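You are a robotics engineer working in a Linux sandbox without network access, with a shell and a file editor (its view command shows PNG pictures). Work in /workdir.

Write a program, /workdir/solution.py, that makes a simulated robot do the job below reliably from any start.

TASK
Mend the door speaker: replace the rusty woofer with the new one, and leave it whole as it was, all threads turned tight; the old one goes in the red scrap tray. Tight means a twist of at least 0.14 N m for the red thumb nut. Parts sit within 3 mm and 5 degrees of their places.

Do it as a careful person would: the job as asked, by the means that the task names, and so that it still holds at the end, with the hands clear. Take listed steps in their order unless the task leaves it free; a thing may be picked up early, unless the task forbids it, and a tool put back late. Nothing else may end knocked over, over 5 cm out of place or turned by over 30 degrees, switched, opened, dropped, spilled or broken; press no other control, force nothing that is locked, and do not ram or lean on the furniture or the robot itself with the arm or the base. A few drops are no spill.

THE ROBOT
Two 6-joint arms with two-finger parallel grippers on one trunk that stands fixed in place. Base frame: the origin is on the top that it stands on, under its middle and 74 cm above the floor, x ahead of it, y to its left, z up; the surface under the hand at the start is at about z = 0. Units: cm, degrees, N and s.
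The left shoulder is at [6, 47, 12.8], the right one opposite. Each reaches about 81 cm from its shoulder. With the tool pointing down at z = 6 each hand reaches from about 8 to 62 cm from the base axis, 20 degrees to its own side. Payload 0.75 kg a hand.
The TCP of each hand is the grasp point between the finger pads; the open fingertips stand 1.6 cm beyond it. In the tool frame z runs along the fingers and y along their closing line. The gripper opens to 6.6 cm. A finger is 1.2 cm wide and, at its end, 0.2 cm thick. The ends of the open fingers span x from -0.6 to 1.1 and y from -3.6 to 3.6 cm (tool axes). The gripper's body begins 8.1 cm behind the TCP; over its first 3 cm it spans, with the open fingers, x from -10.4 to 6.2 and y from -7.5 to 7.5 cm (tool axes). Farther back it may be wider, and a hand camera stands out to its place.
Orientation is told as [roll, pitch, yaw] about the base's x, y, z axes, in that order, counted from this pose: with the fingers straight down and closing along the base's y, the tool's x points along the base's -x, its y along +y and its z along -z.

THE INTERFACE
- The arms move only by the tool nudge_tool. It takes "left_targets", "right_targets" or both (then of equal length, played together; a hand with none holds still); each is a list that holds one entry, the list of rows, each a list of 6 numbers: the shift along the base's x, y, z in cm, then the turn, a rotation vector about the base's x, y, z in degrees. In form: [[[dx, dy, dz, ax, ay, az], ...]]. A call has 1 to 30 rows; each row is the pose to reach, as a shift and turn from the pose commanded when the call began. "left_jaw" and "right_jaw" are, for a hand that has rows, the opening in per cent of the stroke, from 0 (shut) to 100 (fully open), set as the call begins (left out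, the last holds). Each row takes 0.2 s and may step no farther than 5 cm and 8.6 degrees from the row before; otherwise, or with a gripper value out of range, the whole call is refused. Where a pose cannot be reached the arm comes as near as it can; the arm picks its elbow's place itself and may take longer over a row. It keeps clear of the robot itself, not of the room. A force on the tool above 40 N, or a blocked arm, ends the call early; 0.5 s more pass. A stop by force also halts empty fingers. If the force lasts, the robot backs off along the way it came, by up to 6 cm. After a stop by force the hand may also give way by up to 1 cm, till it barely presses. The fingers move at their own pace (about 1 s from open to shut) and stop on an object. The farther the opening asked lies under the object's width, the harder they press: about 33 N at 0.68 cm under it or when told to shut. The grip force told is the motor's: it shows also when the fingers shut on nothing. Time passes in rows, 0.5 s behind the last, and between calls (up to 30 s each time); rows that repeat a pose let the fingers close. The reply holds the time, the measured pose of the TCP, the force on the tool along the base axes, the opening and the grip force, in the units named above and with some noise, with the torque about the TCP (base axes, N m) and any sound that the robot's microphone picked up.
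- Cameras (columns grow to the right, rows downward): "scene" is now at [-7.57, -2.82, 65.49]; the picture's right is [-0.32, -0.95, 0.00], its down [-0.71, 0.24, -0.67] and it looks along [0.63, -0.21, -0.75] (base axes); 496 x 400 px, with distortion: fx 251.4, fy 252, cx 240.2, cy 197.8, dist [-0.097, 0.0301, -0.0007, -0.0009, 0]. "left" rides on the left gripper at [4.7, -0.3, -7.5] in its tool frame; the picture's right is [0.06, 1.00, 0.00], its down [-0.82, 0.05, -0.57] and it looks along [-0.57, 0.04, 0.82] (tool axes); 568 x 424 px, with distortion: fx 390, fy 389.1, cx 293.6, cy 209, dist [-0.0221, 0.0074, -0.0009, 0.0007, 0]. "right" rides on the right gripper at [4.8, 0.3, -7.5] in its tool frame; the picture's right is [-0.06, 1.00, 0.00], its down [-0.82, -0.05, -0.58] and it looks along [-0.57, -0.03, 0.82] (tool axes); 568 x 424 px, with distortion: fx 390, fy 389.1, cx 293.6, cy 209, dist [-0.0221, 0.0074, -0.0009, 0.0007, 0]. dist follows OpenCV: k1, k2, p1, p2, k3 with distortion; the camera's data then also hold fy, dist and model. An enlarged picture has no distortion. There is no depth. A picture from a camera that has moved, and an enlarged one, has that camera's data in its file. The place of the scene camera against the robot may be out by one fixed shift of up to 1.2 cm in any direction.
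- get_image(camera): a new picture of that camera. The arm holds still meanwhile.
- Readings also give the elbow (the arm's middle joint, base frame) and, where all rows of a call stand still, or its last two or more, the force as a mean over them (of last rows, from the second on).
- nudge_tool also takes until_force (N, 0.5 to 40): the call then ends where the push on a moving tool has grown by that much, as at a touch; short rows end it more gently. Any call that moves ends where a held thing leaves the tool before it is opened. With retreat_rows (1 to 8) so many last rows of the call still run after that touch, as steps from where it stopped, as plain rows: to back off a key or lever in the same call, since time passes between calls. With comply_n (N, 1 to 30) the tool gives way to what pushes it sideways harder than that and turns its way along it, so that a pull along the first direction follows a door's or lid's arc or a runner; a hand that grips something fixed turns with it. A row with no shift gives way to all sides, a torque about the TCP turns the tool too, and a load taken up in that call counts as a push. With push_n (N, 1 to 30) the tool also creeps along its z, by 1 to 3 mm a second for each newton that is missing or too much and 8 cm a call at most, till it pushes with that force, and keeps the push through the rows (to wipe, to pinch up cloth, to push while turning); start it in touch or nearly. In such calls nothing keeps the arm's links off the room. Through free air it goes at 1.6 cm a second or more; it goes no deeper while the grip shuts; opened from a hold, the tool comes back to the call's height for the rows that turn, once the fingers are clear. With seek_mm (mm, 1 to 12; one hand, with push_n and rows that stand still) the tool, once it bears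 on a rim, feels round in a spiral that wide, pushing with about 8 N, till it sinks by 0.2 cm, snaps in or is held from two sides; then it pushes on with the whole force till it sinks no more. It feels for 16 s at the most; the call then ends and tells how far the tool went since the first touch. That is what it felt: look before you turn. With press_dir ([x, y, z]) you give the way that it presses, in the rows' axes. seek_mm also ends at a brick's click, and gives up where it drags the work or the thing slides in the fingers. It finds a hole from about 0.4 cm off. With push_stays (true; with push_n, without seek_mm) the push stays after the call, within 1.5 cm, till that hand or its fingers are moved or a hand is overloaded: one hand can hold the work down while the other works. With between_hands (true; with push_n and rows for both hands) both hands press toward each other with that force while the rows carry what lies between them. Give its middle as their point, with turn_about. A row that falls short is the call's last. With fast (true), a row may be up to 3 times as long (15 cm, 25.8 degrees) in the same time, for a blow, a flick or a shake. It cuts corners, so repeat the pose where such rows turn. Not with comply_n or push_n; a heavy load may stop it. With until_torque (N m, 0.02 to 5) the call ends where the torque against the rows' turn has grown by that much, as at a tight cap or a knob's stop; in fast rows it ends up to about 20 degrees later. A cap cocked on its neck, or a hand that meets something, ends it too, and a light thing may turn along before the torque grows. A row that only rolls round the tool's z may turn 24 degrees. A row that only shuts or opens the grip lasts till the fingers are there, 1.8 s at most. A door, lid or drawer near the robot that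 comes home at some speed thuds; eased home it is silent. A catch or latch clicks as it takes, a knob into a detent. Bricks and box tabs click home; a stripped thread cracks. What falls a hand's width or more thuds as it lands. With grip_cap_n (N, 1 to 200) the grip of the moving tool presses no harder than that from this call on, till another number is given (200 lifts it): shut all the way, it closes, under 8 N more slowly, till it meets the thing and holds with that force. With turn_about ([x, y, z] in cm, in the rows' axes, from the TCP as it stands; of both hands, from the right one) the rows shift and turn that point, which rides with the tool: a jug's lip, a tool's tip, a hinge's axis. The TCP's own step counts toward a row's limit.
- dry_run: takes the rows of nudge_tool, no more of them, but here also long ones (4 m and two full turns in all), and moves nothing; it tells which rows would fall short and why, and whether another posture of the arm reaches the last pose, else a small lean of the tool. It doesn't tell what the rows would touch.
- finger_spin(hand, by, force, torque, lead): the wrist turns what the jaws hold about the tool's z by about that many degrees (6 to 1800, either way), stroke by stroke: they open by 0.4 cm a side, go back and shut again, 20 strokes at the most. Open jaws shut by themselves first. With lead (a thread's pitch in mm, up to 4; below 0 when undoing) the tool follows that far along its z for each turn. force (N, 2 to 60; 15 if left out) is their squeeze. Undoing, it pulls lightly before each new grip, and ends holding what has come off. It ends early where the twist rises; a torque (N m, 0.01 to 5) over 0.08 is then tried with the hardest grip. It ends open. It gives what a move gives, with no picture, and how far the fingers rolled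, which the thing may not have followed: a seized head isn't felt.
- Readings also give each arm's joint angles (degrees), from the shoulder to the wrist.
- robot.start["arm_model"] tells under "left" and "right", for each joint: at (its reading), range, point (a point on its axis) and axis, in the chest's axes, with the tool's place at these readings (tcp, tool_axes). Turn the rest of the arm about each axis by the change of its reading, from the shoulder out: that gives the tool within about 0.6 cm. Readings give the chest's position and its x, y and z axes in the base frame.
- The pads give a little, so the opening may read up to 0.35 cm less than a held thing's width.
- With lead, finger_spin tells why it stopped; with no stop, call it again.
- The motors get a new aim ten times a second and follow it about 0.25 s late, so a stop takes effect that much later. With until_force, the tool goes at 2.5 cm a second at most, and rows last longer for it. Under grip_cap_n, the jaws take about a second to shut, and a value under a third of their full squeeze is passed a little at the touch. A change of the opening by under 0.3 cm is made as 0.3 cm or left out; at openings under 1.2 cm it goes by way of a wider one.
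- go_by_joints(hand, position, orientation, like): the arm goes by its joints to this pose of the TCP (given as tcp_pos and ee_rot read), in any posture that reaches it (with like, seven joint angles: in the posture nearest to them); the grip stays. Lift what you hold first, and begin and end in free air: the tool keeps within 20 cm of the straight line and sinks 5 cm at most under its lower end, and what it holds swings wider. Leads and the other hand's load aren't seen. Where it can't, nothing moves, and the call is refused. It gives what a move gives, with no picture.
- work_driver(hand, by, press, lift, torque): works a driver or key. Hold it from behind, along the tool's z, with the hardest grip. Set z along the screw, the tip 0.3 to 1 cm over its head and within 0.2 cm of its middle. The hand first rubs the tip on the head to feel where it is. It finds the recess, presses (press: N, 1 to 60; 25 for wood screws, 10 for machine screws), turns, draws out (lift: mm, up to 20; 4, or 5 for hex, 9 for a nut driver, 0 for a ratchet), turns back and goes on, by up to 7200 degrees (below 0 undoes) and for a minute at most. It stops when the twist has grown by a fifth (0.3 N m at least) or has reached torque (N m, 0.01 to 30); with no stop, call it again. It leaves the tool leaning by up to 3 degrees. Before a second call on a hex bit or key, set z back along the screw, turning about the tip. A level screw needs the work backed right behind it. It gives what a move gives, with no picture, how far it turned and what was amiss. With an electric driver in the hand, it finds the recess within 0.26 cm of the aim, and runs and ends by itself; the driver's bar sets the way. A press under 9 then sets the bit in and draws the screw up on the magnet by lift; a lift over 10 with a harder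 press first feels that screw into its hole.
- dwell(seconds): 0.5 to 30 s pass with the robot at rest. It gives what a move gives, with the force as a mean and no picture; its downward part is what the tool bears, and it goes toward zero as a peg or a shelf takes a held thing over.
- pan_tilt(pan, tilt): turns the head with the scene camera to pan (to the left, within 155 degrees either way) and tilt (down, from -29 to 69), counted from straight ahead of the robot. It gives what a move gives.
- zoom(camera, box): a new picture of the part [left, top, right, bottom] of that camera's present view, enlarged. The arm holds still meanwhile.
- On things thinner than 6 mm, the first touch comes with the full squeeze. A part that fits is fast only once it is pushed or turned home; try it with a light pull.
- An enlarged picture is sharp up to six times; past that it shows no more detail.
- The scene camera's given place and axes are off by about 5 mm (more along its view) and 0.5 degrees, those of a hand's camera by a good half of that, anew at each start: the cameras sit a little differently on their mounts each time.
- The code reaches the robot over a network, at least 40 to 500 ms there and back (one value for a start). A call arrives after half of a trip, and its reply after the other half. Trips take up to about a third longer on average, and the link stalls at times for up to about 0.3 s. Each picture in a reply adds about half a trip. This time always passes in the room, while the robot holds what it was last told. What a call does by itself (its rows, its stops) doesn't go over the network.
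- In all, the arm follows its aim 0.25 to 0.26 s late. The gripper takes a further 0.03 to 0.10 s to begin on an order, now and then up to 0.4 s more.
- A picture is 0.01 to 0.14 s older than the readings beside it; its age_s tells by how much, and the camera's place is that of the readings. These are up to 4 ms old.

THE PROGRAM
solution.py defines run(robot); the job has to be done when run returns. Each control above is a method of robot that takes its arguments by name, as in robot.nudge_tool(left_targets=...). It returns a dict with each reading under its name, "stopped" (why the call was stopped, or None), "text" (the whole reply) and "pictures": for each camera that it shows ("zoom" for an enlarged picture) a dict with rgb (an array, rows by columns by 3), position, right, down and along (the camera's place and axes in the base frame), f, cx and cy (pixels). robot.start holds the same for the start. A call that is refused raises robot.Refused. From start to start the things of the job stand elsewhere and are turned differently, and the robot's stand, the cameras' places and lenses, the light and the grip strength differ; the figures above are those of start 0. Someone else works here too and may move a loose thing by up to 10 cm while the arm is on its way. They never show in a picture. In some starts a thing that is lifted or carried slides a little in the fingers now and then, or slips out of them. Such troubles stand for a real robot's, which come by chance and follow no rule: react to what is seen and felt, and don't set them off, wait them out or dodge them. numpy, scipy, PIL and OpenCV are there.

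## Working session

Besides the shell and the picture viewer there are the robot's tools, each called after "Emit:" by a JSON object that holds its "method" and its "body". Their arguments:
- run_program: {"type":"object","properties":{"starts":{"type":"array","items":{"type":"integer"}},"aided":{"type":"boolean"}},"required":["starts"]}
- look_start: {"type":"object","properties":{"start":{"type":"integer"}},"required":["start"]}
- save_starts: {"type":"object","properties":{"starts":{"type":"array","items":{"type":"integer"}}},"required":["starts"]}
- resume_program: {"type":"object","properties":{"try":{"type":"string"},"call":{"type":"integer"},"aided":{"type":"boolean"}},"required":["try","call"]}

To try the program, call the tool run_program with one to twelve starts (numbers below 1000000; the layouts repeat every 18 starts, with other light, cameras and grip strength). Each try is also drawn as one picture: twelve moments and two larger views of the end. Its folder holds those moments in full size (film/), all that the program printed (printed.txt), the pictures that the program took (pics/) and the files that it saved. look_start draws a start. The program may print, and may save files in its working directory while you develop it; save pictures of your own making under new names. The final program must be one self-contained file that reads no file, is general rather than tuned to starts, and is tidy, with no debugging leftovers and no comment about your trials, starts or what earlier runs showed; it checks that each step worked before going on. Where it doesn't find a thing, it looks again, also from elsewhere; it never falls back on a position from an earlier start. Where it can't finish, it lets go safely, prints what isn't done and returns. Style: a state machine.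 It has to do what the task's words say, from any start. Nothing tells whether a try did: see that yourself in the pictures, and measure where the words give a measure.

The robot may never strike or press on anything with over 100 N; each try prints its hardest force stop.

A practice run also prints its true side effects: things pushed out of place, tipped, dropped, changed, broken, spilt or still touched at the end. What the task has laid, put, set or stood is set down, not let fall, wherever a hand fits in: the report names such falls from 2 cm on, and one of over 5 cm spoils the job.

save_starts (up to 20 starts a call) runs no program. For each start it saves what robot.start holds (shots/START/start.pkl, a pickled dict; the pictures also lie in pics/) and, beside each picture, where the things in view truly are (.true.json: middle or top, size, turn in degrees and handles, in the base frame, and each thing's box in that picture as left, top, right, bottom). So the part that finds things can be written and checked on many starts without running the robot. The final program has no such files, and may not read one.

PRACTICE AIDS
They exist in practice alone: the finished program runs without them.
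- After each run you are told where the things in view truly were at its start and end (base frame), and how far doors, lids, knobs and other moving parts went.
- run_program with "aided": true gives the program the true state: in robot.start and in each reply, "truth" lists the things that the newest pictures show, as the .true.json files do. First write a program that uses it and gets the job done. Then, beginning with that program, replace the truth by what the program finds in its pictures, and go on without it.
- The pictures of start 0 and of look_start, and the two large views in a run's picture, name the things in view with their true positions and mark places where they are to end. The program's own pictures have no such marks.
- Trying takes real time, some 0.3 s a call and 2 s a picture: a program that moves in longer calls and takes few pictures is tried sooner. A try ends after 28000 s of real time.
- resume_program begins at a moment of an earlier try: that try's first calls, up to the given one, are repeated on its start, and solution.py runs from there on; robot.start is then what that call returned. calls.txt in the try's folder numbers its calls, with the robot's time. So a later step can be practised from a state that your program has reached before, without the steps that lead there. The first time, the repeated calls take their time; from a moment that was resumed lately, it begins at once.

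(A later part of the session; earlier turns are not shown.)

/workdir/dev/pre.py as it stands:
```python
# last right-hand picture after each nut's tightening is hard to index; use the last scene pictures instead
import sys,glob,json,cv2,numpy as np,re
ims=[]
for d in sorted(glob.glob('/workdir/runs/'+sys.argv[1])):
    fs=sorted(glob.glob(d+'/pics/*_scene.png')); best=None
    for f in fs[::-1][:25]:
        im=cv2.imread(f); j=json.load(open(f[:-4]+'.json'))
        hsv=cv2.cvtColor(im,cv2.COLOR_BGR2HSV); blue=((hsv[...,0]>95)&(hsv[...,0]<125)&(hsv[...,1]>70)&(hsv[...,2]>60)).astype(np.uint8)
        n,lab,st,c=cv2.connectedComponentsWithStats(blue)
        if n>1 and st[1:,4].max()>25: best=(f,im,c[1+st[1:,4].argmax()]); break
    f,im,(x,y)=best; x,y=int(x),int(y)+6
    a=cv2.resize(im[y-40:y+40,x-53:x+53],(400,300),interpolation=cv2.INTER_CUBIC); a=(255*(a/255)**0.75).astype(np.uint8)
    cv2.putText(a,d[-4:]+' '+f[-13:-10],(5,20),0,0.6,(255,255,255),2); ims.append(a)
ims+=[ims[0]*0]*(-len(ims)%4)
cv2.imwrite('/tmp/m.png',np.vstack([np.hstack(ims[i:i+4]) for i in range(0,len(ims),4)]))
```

Emit:
{"method": "run_program", "body": {"starts": [1024,1025,1026,1027,1028,1029,1030,1031,1032,1033,1034,1035]}}

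```text
start 1024: the program ran to its end; ended at 821 s after 536 calls; force stops 0; side effects: none; picture: runs/039_start1024/film.png
truly, at the start (base frame, cm): new woofer middle [31.3, 8.3, 3.6], turned -56.0 degrees; grey splash cover middle [33.8, -14.8, 8.1], turned -90.0 degrees; scrap top [37.8, -39.1, 1.6], turned -90.0 degrees; speaker baffle middle [33.8, -14.8, 3.5], turned -90.0 degrees; green work shorts middle [33.2, 33.1, 3.4], its own corners (two of the hem, then the upper outer ends) [[32.2, 28.5, 0.1], [45.1, 29.4, 0.1], [45.0, 39.8, 0.5], [30.2, 42.4, 0.2]], the middle of its top edge [40.8, 35.1, 0.1], 18% lying open; red scrap tray middle [37.8, -39.1, 2.6], turned -90.0 degrees; green work board middle [35.8, -14.8, 0.6], turned -90.0 degrees; speaker leaflet middle [62.3, -14.3, 13.3], turned -91.0 degrees
truly, at the end (base frame, cm): new woofer middle [33.4, -15.5, 6.7], turned -92.0 degrees; grey splash cover middle [33.5, -15.5, 8.1], turned -92.0 degrees; rusty woofer middle [37.9, -39.1, 4.0], turned -92.0 degrees; scrap top [37.8, -39.1, 1.6], turned -90.0 degrees; green work shorts middle [33.2, 33.1, 3.4], its own corners (two of the hem, then the upper outer ends) [[32.2, 28.5, 0.1], [45.1, 29.4, 0.1], [45.0, 39.8, 0.5], [30.2, 42.4, 0.2]], the middle of its top edge [40.8, 35.1, 0.1], 18% lying open; red scrap tray middle [37.8, -39.1, 2.6], turned -90.0 degrees; speaker baffle middle [33.5, -15.5, 3.5], turned -92.0 degrees; green work board middle [35.8, -14.8, 0.6], turned -90.0 degrees
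The speaker is mended.

start 1025: the program ran to its end; ended at 1039 s after 525 calls; force stops 0; side effects: none; picture: runs/039_start1025/film.png
truly, at the start (base frame, cm): new woofer middle [37.2, 8.1, 3.6], turned 116.0 degrees; grey splash cover middle [28.8, -14.8, 8.1], turned -90.0 degrees; scrap top [32.8, -39.1, 1.6], turned -90.0 degrees; red scrap tray middle [32.8, -39.1, 2.6], turned -90.0 degrees; green work shorts middle [28.2, 33.1, 3.4], its own corners (two of the hem, then the upper outer ends) [[27.2, 28.5, 0.1], [40.1, 29.4, 0.1], [40.0, 39.9, 0.5], [25.2, 42.4, 0.2]], the middle of its top edge [35.8, 35.1, 0.1], 18% lying open; speaker baffle middle [28.8, -14.8, 3.5], turned -90.0 degrees; green work board middle [30.8, -14.8, 0.6], turned -90.0 degrees; speaker leaflet middle [57.3, -12.1, 13.3], turned -89.0 degrees
truly, at the end (base frame, cm): new woofer middle [28.5, -15.1, 6.7], turned -90.0 degrees; grey splash cover middle [28.4, -15.2, 8.1], turned -89.0 degrees; rusty woofer middle [33.2, -39.3, 4.0], turned -90.0 degrees; scrap top [32.8, -39.1, 1.6], turned -90.0 degrees; green work shorts middle [28.2, 33.1, 3.4], its own corners (two of the hem, then the upper outer ends) [[27.2, 28.5, 0.1], [40.1, 29.4, 0.1], [40.0, 39.9, 0.5], [25.2, 42.4, 0.2]], the middle of its top edge [35.8, 35.1, 0.1], 18% lying open; red scrap tray middle [32.8, -39.1, 2.6], turned -90.0 degrees; speaker baffle middle [28.4, -15.2, 3.5], turned -90.0 degrees; green work board middle [30.8, -14.8, 0.6], turned -90.0 degrees
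The speaker is mended.

start 1026: the program ran to its end; ended at 1030 s after 556 calls; force stops 0; side effects: none; picture: runs/039_start1026/film.png
truly, at the start (base frame, cm): new woofer middle [35.9, 11.7, 3.6], turned -9.0 degrees; grey splash cover middle [33.8, -14.8, 8.1], turned -90.0 degrees; scrap top [37.8, -39.1, 1.6], turned -90.0 degrees; speaker baffle middle [33.8, -14.8, 3.5], turned -90.0 degrees; green work board middle [35.8, -14.8, 0.6], turned -90.0 degrees; red scrap tray middle [37.8, -39.1, 2.6], turned -90.0 degrees; green work shorts middle [33.2, 33.1, 3.4], its own corners (two of the hem, then the upper outer ends) [[32.2, 28.5, 0.1], [45.1, 29.4, 0.1], [45.0, 39.8, 0.5], [30.2, 42.4, 0.2]], the middle of its top edge [40.8, 35.1, 0.1], 18% lying open; speaker leaflet middle [63.2, -11.2, 13.3], turned -90.0 degrees
truly, at the end (base frame, cm): new woofer middle [33.1, -15.1, 6.7], turned -90.0 degrees; grey splash cover middle [33.1, -15.1, 8.1], turned -90.0 degrees; rusty woofer middle [38.2, -39.2, 4.0], turned -91.0 degrees; scrap top [37.8, -39.1, 1.6], turned -90.0 degrees; green work shorts middle [33.2, 33.1, 3.4], its own corners (two of the hem, then the upper outer ends) [[32.2, 28.5, 0.1], [45.1, 29.4, 0.1], [45.0, 39.8, 0.5], [30.2, 42.4, 0.2]], the middle of its top edge [40.8, 35.1, 0.1], 18% lying open; red scrap tray middle [37.8, -39.1, 2.6], turned -90.0 degrees; speaker baffle middle [33.1, -15.1, 3.5], turned -90.0 degrees; green work board middle [35.8, -14.8, 0.6], turned -90.0 degrees
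Setback in close: the cover is not where it was
The speaker is mended.

start 1027: the program ran to its end; ended at 900 s after 608 calls; force stops 0; side effects: none; picture: runs/039_start1027/film.png
truly, at the start (base frame, cm): new woofer middle [32.2, 9.3, 3.6], turned -44.0 degrees; grey splash cover middle [28.8, -14.8, 8.1], turned -90.0 degrees; scrap top [32.8, -39.1, 1.6], turned -90.0 degrees; red scrap tray middle [32.8, -39.1, 2.6], turned -90.0 degrees; green work shorts middle [28.2, 33.1, 3.4], its own corners (two of the hem, then the upper outer ends) [[27.2, 28.5, 0.1], [40.1, 29.4, 0.1], [40.0, 39.9, 0.5], [25.2, 42.4, 0.2]], the middle of its top edge [35.8, 35.1, 0.1], 18% lying open; speaker baffle middle [28.8, -14.8, 3.5], turned -90.0 degrees; green work board middle [30.8, -14.8, 0.6], turned -90.0 degrees
truly, at the end (base frame, cm): new woofer middle [28.7, -15.1, 6.7], turned -89.0 degrees; grey splash cover middle [28.6, -15.2, 8.1], turned -89.0 degrees; rusty woofer middle [33.4, -39.3, 4.0], turned -90.0 degrees; scrap top [32.9, -39.1, 1.6], turned -90.0 degrees; green work shorts middle [28.2, 33.1, 3.4], its own corners (two of the hem, then the upper outer ends) [[27.2, 28.5, 0.1], [40.1, 29.4, 0.1], [40.0, 39.9, 0.5], [25.2, 42.4, 0.2]], the middle of its top edge [35.8, 35.1, 0.1], 18% lying open; red scrap tray middle [32.9, -39.1, 2.6], turned -90.0 degrees; speaker baffle middle [28.6, -15.2, 3.5], turned -89.0 degrees; green work board middle [30.8, -14.8, 0.6], turned -90.0 degrees
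The speaker is mended.

start 1028: the program ran to its end; ended at 928 s after 543 calls; force stops 0; side effects: none; picture: runs/039_start1028/film.png
truly, at the start (base frame, cm): new woofer middle [37.7, 5.8, 3.6], turned 78.0 degrees; grey splash cover middle [33.8, -14.8, 8.1], turned -90.0 degrees; scrap top [37.8, -39.1, 1.6], turned -90.0 degrees; red scrap tray middle [37.8, -39.1, 2.6], turned -90.0 degrees; green work shorts middle [33.2, 33.1, 3.4], its own corners (two of the hem, then the upper outer ends) [[32.2, 28.5, 0.1], [45.1, 29.4, 0.1], [45.0, 39.8, 0.5], [30.2, 42.4, 0.2]], the middle of its top edge [40.8, 35.1, 0.1], 18% lying open; speaker baffle middle [33.8, -14.8, 3.5], turned -90.0 degrees; green work board middle [35.8, -14.8, 0.6], turned -90.0 degrees; speaker leaflet middle [62.8, -14.5, 13.3], turned -92.0 degrees
truly, at the end (base frame, cm): new woofer middle [33.2, -15.2, 6.7], turned -90.0 degrees; grey splash cover middle [33.2, -15.2, 8.1], turned -91.0 degrees; rusty woofer middle [38.2, -39.3, 4.0], turned -91.0 degrees; scrap top [37.8, -39.1, 1.6], turned -90.0 degrees; green work shorts middle [33.2, 33.1, 3.4], its own corners (two of the hem, then the upper outer ends) [[32.2, 28.5, 0.1], [45.1, 29.4, 0.1], [45.0, 39.8, 0.5], [30.2, 42.4, 0.2]], the middle of its top edge [40.8, 35.1, 0.1], 18% lying open; red scrap tray middle [37.8, -39.1, 2.6], turned -90.0 degrees; speaker baffle middle [33.2, -15.2, 3.5], turned -91.0 degrees; green work board middle [35.8, -14.8, 0.6], turned -90.0 degrees
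The speaker is mended.

start 1029: the program ran to its end; ended at 786 s after 507 calls; force stops 0; side effects: none; picture: runs/039_start1029/film.png
truly, at the start (base frame, cm): new woofer middle [33.6, 11.7, 3.6], turned -26.0 degrees; grey splash cover middle [33.8, -14.8, 8.1], turned -90.0 degrees; scrap top [37.8, -39.1, 1.6], turned -90.0 degrees; speaker baffle middle [33.8, -14.8, 3.5], turned -90.0 degrees; green work board middle [35.8, -14.8, 0.6], turned -90.0 degrees; red scrap tray middle [37.8, -39.1, 2.6], turned -90.0 degrees; speaker leaflet middle [62.8, -13.8, 13.3], turned -90.0 degrees; green work shorts middle [33.2, 33.1, 3.4], its own corners (two of the hem, then the upper outer ends) [[32.2, 28.5, 0.1], [45.1, 29.4, 0.1], [45.0, 39.9, 0.5], [30.2, 42.4, 0.2]], the middle of its top edge [40.8, 35.1, 0.1], 18% lying open
truly, at the end (base frame, cm): grey splash cover middle [33.7, -14.9, 8.1], turned -90.0 degrees; rusty woofer middle [38.1, -39.2, 4.0], turned -90.0 degrees; scrap top [37.9, -39.1, 1.6], turned -90.0 degrees; green work shorts middle [33.2, 33.1, 3.4], its own corners (two of the hem, then the upper outer ends) [[32.2, 28.5, 0.1], [45.1, 29.4, 0.1], [45.0, 39.9, 0.5], [30.2, 42.4, 0.2]], the middle of its top edge [40.8, 35.1, 0.1], 18% lying open; red scrap tray middle [37.9, -39.1, 2.6], turned -90.0 degrees; speaker baffle middle [33.7, -14.9, 3.5], turned -90.0 degrees; green work board middle [35.8, -14.8, 0.6], turned -90.0 degrees
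The speaker is mended.

start 1030: the program ran to its end; ended at 870 s after 530 calls; force stops 0; side effects: none; picture: runs/039_start1030/film.png
truly, at the start (base frame, cm): new woofer middle [29.3, 11.8, 3.6], turned 80.0 degrees; grey splash cover middle [28.8, -14.8, 8.1], turned -90.0 degrees; scrap top [32.8, -39.1, 1.6], turned -90.0 degrees; green work shorts middle [28.2, 33.1, 3.4], its own corners (two of the hem, then the upper outer ends) [[27.2, 28.5, 0.1], [40.1, 29.4, 0.1], [40.0, 39.9, 0.5], [25.2, 42.4, 0.2]], the middle of its top edge [35.8, 35.1, 0.1], 18% lying open; red scrap tray middle [32.8, -39.1, 2.6], turned -90.0 degrees; speaker baffle middle [28.8, -14.8, 3.5], turned -90.0 degrees; green work board middle [30.8, -14.8, 0.6], turned -90.0 degrees
truly, at the end (base frame, cm): new woofer middle [28.3, -15.3, 6.7], turned -88.0 degrees; grey splash cover middle [28.3, -15.2, 8.1], turned -88.0 degrees; rusty woofer middle [33.1, -39.3, 4.0], turned -90.0 degrees; scrap top [32.8, -39.1, 1.6], turned -90.0 degrees; green work shorts middle [28.2, 33.1, 3.4], its own corners (two of the hem, then the upper outer ends) [[27.2, 28.5, 0.1], [40.1, 29.4, 0.1], [40.0, 39.9, 0.5], [25.2, 42.4, 0.2]], the middle of its top edge [35.8, 35.1, 0.1], 18% lying open; red scrap tray middle [32.8, -39.1, 2.6], turned -90.0 degrees; speaker baffle middle [28.3, -15.2, 3.5], turned -89.0 degrees; green work board middle [30.8, -14.8, 0.6], turned -90.0 degrees
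Setback in fetch: the new woofer is not where it was
The speaker is mended.

start 1031: the program ran to its end; ended at 801 s after 518 calls; force stops 0; side effects: none; picture: runs/039_start1031/film.png
truly, at the start (base frame, cm): new woofer middle [28.2, 11.7, 3.6], turned 77.0 degrees; grey splash cover middle [28.8, -14.8, 8.1], turned -90.0 degrees; scrap top [32.8, -39.1, 1.6], turned -90.0 degrees; red scrap tray middle [32.8, -39.1, 2.6], turned -90.0 degrees; green work shorts middle [28.2, 33.1, 3.4], its own corners (two of the hem, then the upper outer ends) [[27.2, 28.5, 0.1], [40.1, 29.4, 0.1], [40.0, 39.9, 0.5], [25.2, 42.4, 0.2]], the middle of its top edge [35.8, 35.1, 0.1], 18% lying open; speaker baffle middle [28.8, -14.8, 3.5], turned -90.0 degrees; green work board middle [30.8, -14.8, 0.6], turned -90.0 degrees; speaker leaflet middle [57.2, -12.5, 13.3], turned -87.0 degrees
truly, at the end (base frame, cm): new woofer middle [28.3, -15.4, 6.7], turned -91.0 degrees; grey splash cover middle [28.3, -15.4, 8.1], turned -91.0 degrees; rusty woofer middle [33.0, -39.1, 4.0], turned -92.0 degrees; scrap top [32.8, -39.1, 1.6], turned -90.0 degrees; green work shorts middle [28.2, 33.1, 3.4], its own corners (two of the hem, then the upper outer ends) [[27.2, 28.5, 0.1], [40.1, 29.4, 0.1], [40.0, 39.9, 0.5], [25.2, 42.4, 0.2]], the middle of its top edge [35.8, 35.1, 0.1], 18% lying open; red scrap tray middle [32.8, -39.1, 2.6], turned -90.0 degrees; speaker baffle middle [28.3, -15.4, 3.5], turned -91.0 degrees; green work board middle [30.8, -14.8, 0.6], turned -90.0 degrees
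The speaker is mended.

start 1032: the program ran to its end; ended at 955 s after 582 calls; force stops 0; side effects: none; picture: runs/039_start1032/film.png
truly, at the start (base frame, cm): new woofer middle [37.5, 7.2, 3.6], turned 41.0 degrees; grey splash cover middle [33.8, -14.8, 8.1], turned -90.0 degrees; scrap top [37.8, -39.1, 1.6], turned -90.0 degrees; speaker baffle middle [33.8, -14.8, 3.5], turned -90.0 degrees; green work board middle [35.8, -14.8, 0.6], turned -90.0 degrees; red scrap tray middle [37.8, -39.1, 2.6], turned -90.0 degrees; green work shorts middle [33.2, 33.1, 3.4], its own corners (two of the hem, then the upper outer ends) [[32.2, 28.5, 0.1], [45.1, 29.4, 0.1], [45.0, 39.9, 0.5], [30.2, 42.4, 0.2]], the middle of its top edge [40.8, 35.1, 0.1], 18% lying open; speaker leaflet middle [61.2, -20.2, 13.3], turned -90.0 degrees
truly, at the end (base frame, cm): new woofer middle [33.4, -15.3, 6.7], turned -90.0 degrees; grey splash cover middle [33.4, -15.3, 8.1], turned -90.0 degrees; rusty woofer middle [37.9, -39.0, 4.0], turned -91.0 degrees; scrap top [37.8, -39.1, 1.6], turned -90.0 degrees; green work shorts middle [33.2, 33.1, 3.4], its own corners (two of the hem, then the upper outer ends) [[32.2, 28.5, 0.1], [45.1, 29.4, 0.1], [45.0, 39.9, 0.5], [30.2, 42.4, 0.2]], the middle of its top edge [40.8, 35.1, 0.1], 18% lying open; red scrap tray middle [37.8, -39.1, 2.6], turned -90.0 degrees; speaker baffle middle [33.4, -15.3, 3.5], turned -90.0 degrees; green work board middle [35.8, -14.8, 0.6], turned -90.0 degrees
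The speaker is mended.

start 1033: the program ran to its end; ended at 841 s after 540 calls; force stops 0; side effects: none; picture: runs/039_start1033/film.png
truly, at the start (base frame, cm): new woofer middle [36.5, 17.8, 3.6], turned 113.0 degrees; grey splash cover middle [33.8, -9.8, 8.1], turned -90.0 degrees; scrap top [37.8, -34.1, 1.6], turned -90.0 degrees; speaker baffle middle [33.8, -9.8, 3.5], turned -90.0 degrees; green work board middle [35.8, -9.8, 0.6], turned -90.0 degrees; red scrap tray middle [37.8, -34.1, 2.6], turned -90.0 degrees; speaker leaflet middle [61.9, -7.3, 13.3], turned -91.0 degrees; green work shorts middle [33.2, 38.1, 3.4], its own corners (two of the hem, then the upper outer ends) [[32.2, 33.5, 0.1], [45.1, 34.4, 0.1], [45.0, 44.8, 0.5], [30.2, 47.4, 0.2]], the middle of its top edge [40.8, 40.1, 0.1], 18% lying open
truly, at the end (base frame, cm): new woofer middle [33.0, -10.3, 6.7], turned -90.0 degrees; grey splash cover middle [33.1, -10.3, 8.1], turned -90.0 degrees; rusty woofer middle [38.3, -34.2, 4.0], turned -90.0 degrees; scrap top [37.8, -34.1, 1.6], turned -90.0 degrees; green work shorts middle [33.2, 38.1, 3.4], its own corners (two of the hem, then the upper outer ends) [[32.2, 33.5, 0.1], [45.1, 34.4, 0.1], [45.0, 44.8, 0.5], [30.2, 47.4, 0.2]], the middle of its top edge [40.8, 40.1, 0.1], 18% lying open; red scrap tray middle [37.8, -34.1, 2.6], turned -90.0 degrees; speaker baffle middle [33.1, -10.3, 3.5], turned -90.0 degrees; green work board middle [35.8, -9.8, 0.6], turned -90.0 degrees
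The speaker is mended.

start 1034: the program ran to its end; ended at 998 s after 537 calls; force stops 0; side effects: none; picture: runs/039_start1034/film.png
truly, at the start (base frame, cm): new woofer middle [31.6, 10.1, 3.6], turned 19.0 degrees; grey splash cover middle [33.8, -9.8, 8.1], turned -90.0 degrees; scrap top [37.8, -34.1, 1.6], turned -90.0 degrees; red scrap tray middle [37.8, -34.1, 2.6], turned -90.0 degrees; speaker baffle middle [33.8, -9.8, 3.5], turned -90.0 degrees; green work board middle [35.8, -9.8, 0.6], turned -90.0 degrees; speaker leaflet middle [62.6, -8.7, 13.3], turned -88.0 degrees; green work shorts middle [33.2, 38.1, 3.4], its own corners (two of the hem, then the upper outer ends) [[32.2, 33.5, 0.1], [45.1, 34.4, 0.1], [45.0, 44.8, 0.5], [30.2, 47.4, 0.2]], the middle of its top edge [40.8, 40.1, 0.1], 18% lying open
truly, at the end (base frame, cm): new woofer middle [33.1, -10.3, 6.7], turned -90.0 degrees; grey splash cover middle [33.2, -10.3, 8.1], turned -90.0 degrees; rusty woofer middle [38.1, -34.2, 4.0], turned -91.0 degrees; scrap top [37.8, -34.1, 1.6], turned -90.0 degrees; green work shorts middle [33.2, 38.1, 3.4], its own corners (two of the hem, then the upper outer ends) [[32.2, 33.5, 0.1], [45.1, 34.4, 0.1], [45.0, 44.8, 0.5], [30.2, 47.4, 0.2]], the middle of its top edge [40.8, 40.1, 0.1], 18% lying open; red scrap tray middle [37.8, -34.1, 2.6], turned -90.0 degrees; speaker baffle middle [33.2, -10.3, 3.5], turned -90.0 degrees; green work board middle [35.8, -9.8, 0.6], turned -90.0 degrees
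The speaker is mended.

start 1035: the program ran to its end; ended at 930 s after 559 calls; force stops 0; side effects: none; picture: runs/039_start1035/film.png
truly, at the start (base frame, cm): new woofer middle [38.4, 10.8, 3.6], turned 36.0 degrees; grey splash cover middle [33.8, -14.8, 8.1], turned -90.0 degrees; scrap top [37.8, -39.1, 1.6], turned -90.0 degrees; red scrap tray middle [37.8, -39.1, 2.6], turned -90.0 degrees; green work shorts middle [33.2, 33.1, 3.4], its own corners (two of the hem, then the upper outer ends) [[32.2, 28.5, 0.1], [45.1, 29.4, 0.1], [45.0, 39.8, 0.5], [30.2, 42.4, 0.2]], the middle of its top edge [40.8, 35.1, 0.1], 18% lying open; speaker baffle middle [33.8, -14.8, 3.5], turned -90.0 degrees; green work board middle [35.8, -14.8, 0.6], turned -90.0 degrees; speaker leaflet middle [63.0, -13.8, 13.3], turned -90.0 degrees
truly, at the end (base frame, cm): new woofer middle [33.4, -15.3, 6.7], turned -90.0 degrees; grey splash cover middle [33.4, -15.3, 8.1], turned -90.0 degrees; rusty woofer middle [37.9, -39.3, 4.0], turned -91.0 degrees; scrap top [37.8, -39.1, 1.6], turned -90.0 degrees; green work shorts middle [33.2, 33.1, 3.4], its own corners (two of the hem, then the upper outer ends) [[32.2, 28.5, 0.1], [45.1, 29.4, 0.1], [45.0, 39.8, 0.5], [30.2, 42.4, 0.2]], the middle of its top edge [40.8, 35.1, 0.1], 18% lying open; red scrap tray middle [37.8, -39.1, 2.6], turned -90.0 degrees; speaker baffle middle [33.4, -15.3, 3.5], turned -90.0 degrees; green work board middle [35.8, -14.8, 0.6], turned -90.0 degrees
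The speaker is mended.
```

```bash
cd /workdir; python3 dev/pre.py '039_*'; python3 - <<'E'
import glob,cv2,numpy as np
a=cv2.resize(cv2.imread('/tmp/m.png'),None,fx=0.75,fy=0.75,interpolation=cv2.INTER_AREA)
ims=[]
for d in sorted(glob.glob('/workdir/runs/03[89]_*')):
    im=cv2.imread(sorted(glob.glob(d+'/film/*.png'))[-1]); h,w=im.shape[:2]
    im=cv2.resize(im[int(.02*h):int(.62*h),int(.25*w):int(.97*w)],(200,135),interpolation=cv2.INTER_AREA); im=(255*(im/255)**0.75).astype(np.uint8)
    cv2.putText(im,d[-4:],(3,14),0,0.45,(255,255,255),1); ims.append(im)
cv2.imwrite('/tmp/m.png',np.vstack([a]+[np.hstack(ims[i:i+6]) for i in range(0,24,6)]))
E
md5sum solution.py runs/039_start1035/solution.py runs/038_start1012/solution.py; grep -n "#" solution.py | cut -c1-130
```

```text
5c647b2e70c65441551b95607763c681  solution.py
5c647b2e70c65441551b95607763c681  runs/039_start1035/solution.py
5c647b2e70c65441551b95607763c681  runs/038_start1012/solution.py
18:# ---------------------------------------------------------------- poses
84:# ---------------------------------------------------------------- shapes
95:# How the tone changes on crossing an edge outwards: weights on the steps in
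96:# brightness and in redness, and on their sizes where the sign is unknown.
144:STUD = 6.8                # from the baffle's middle
147:LIP = 0.65                # the rim on the baffle that the cover goes over
150:THREAD = 0.5              # how far a nut climbs before it is free
153:FINGERTIP = 1.6           # beyond the TCP
221:# ---------------------------------------------------------------- pictures
375:# ---------------------------------------------------------------- arms
388:    SAG = np.array([0, 1.7, 0.75, 0.8, 0.8, 0])         # per cm that a degree lowers the TCP
390:    DRAG = np.array([0, 1.3, 0, 0, 0, 0])               # more band, likewise per cm
391:    ROOM = 5                                            # for the elbow outside the shoulder; a wall is near
392:    STRETCHED = 24                                      # the elbow's angle under which straight moves fail
393:    STRAIGHT = 15                                       # the same for the wrist
394:    BENT = np.array([-999, -999, 50, -999, 30, -999])   # keeps the search on the right side of both
601:# ---------------------------------------------------------------- where things are
622:    ENOUGH = 0.55            # share of a thing's edge points that must lie on edges
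638:    # The filter
707:    # Looking
867:# ---------------------------------------------------------------- handling
874:PARKING = np.array([STUD, 4.7])     # the baffle's corners, where nuts wait
881:TIGHT = 0.24              # N m, well over the 0.14 asked for, as the reading is rough
882:WRIST = 165               # the last joint's swing to either side
886:ON_ITS_SIDE = 71          # the tilt of a nut that lies
889:              for angle in (25, 35, 45, 55, 70, 90, 135, 155) for yaw in (180, 0)]      # across a toppled nut's head
1314:# ---------------------------------------------------------------- the job
1423:        right.heard += 'pop'                # it is seen to be off, even if that went unheard
1628:                setbacks[state] += 3 if 'force' in str(trouble) else 1      # knocks are not worth repeating
```

View /tmp/m.png

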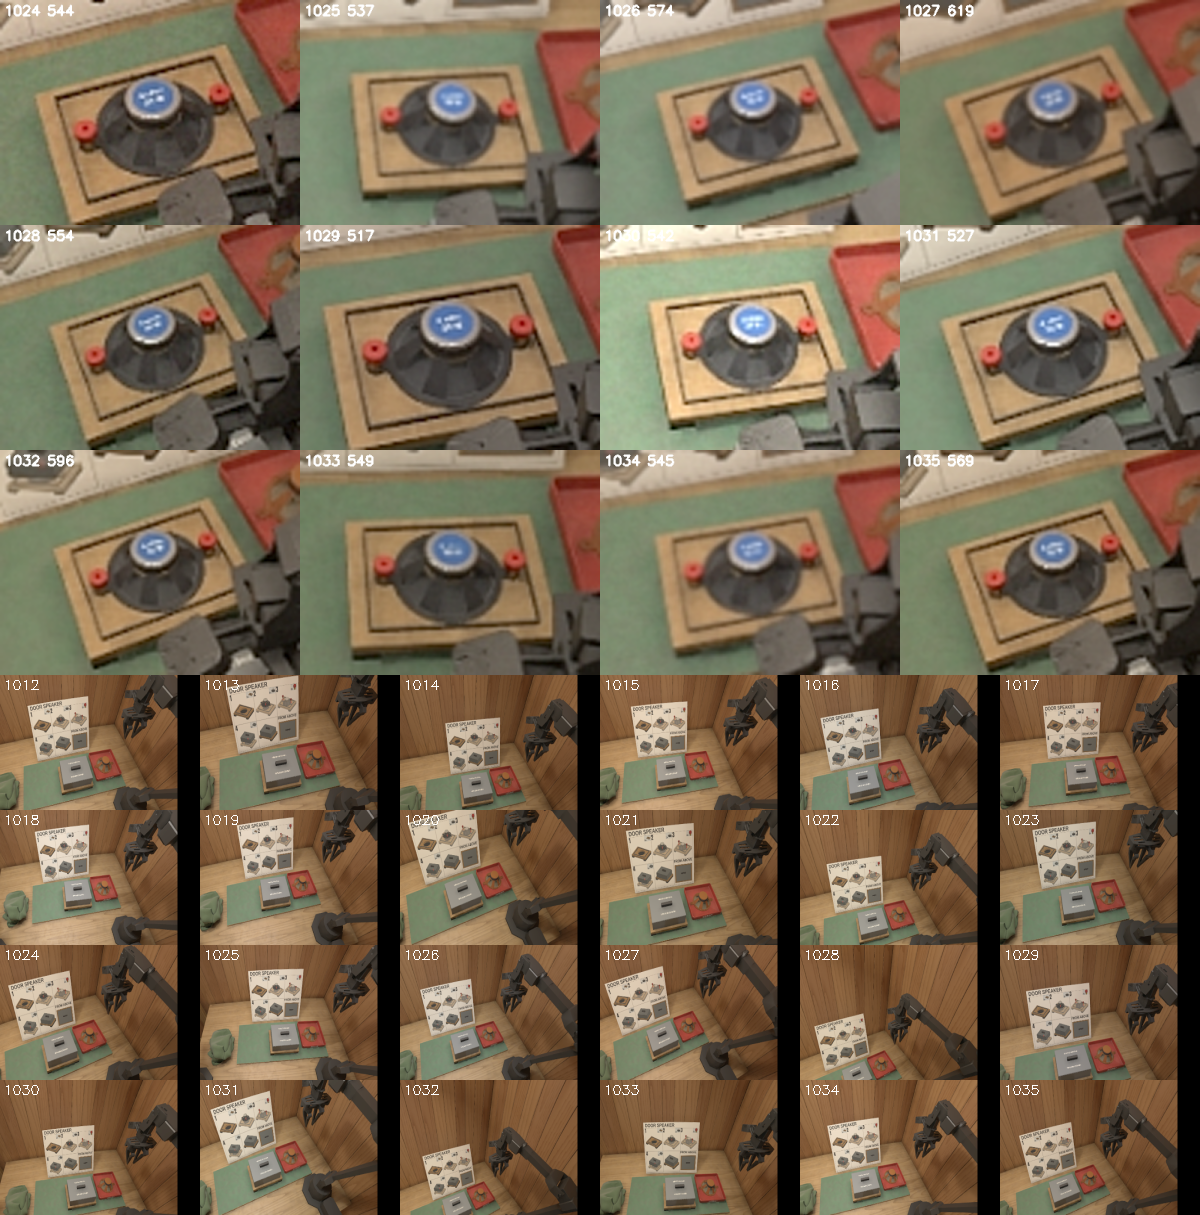

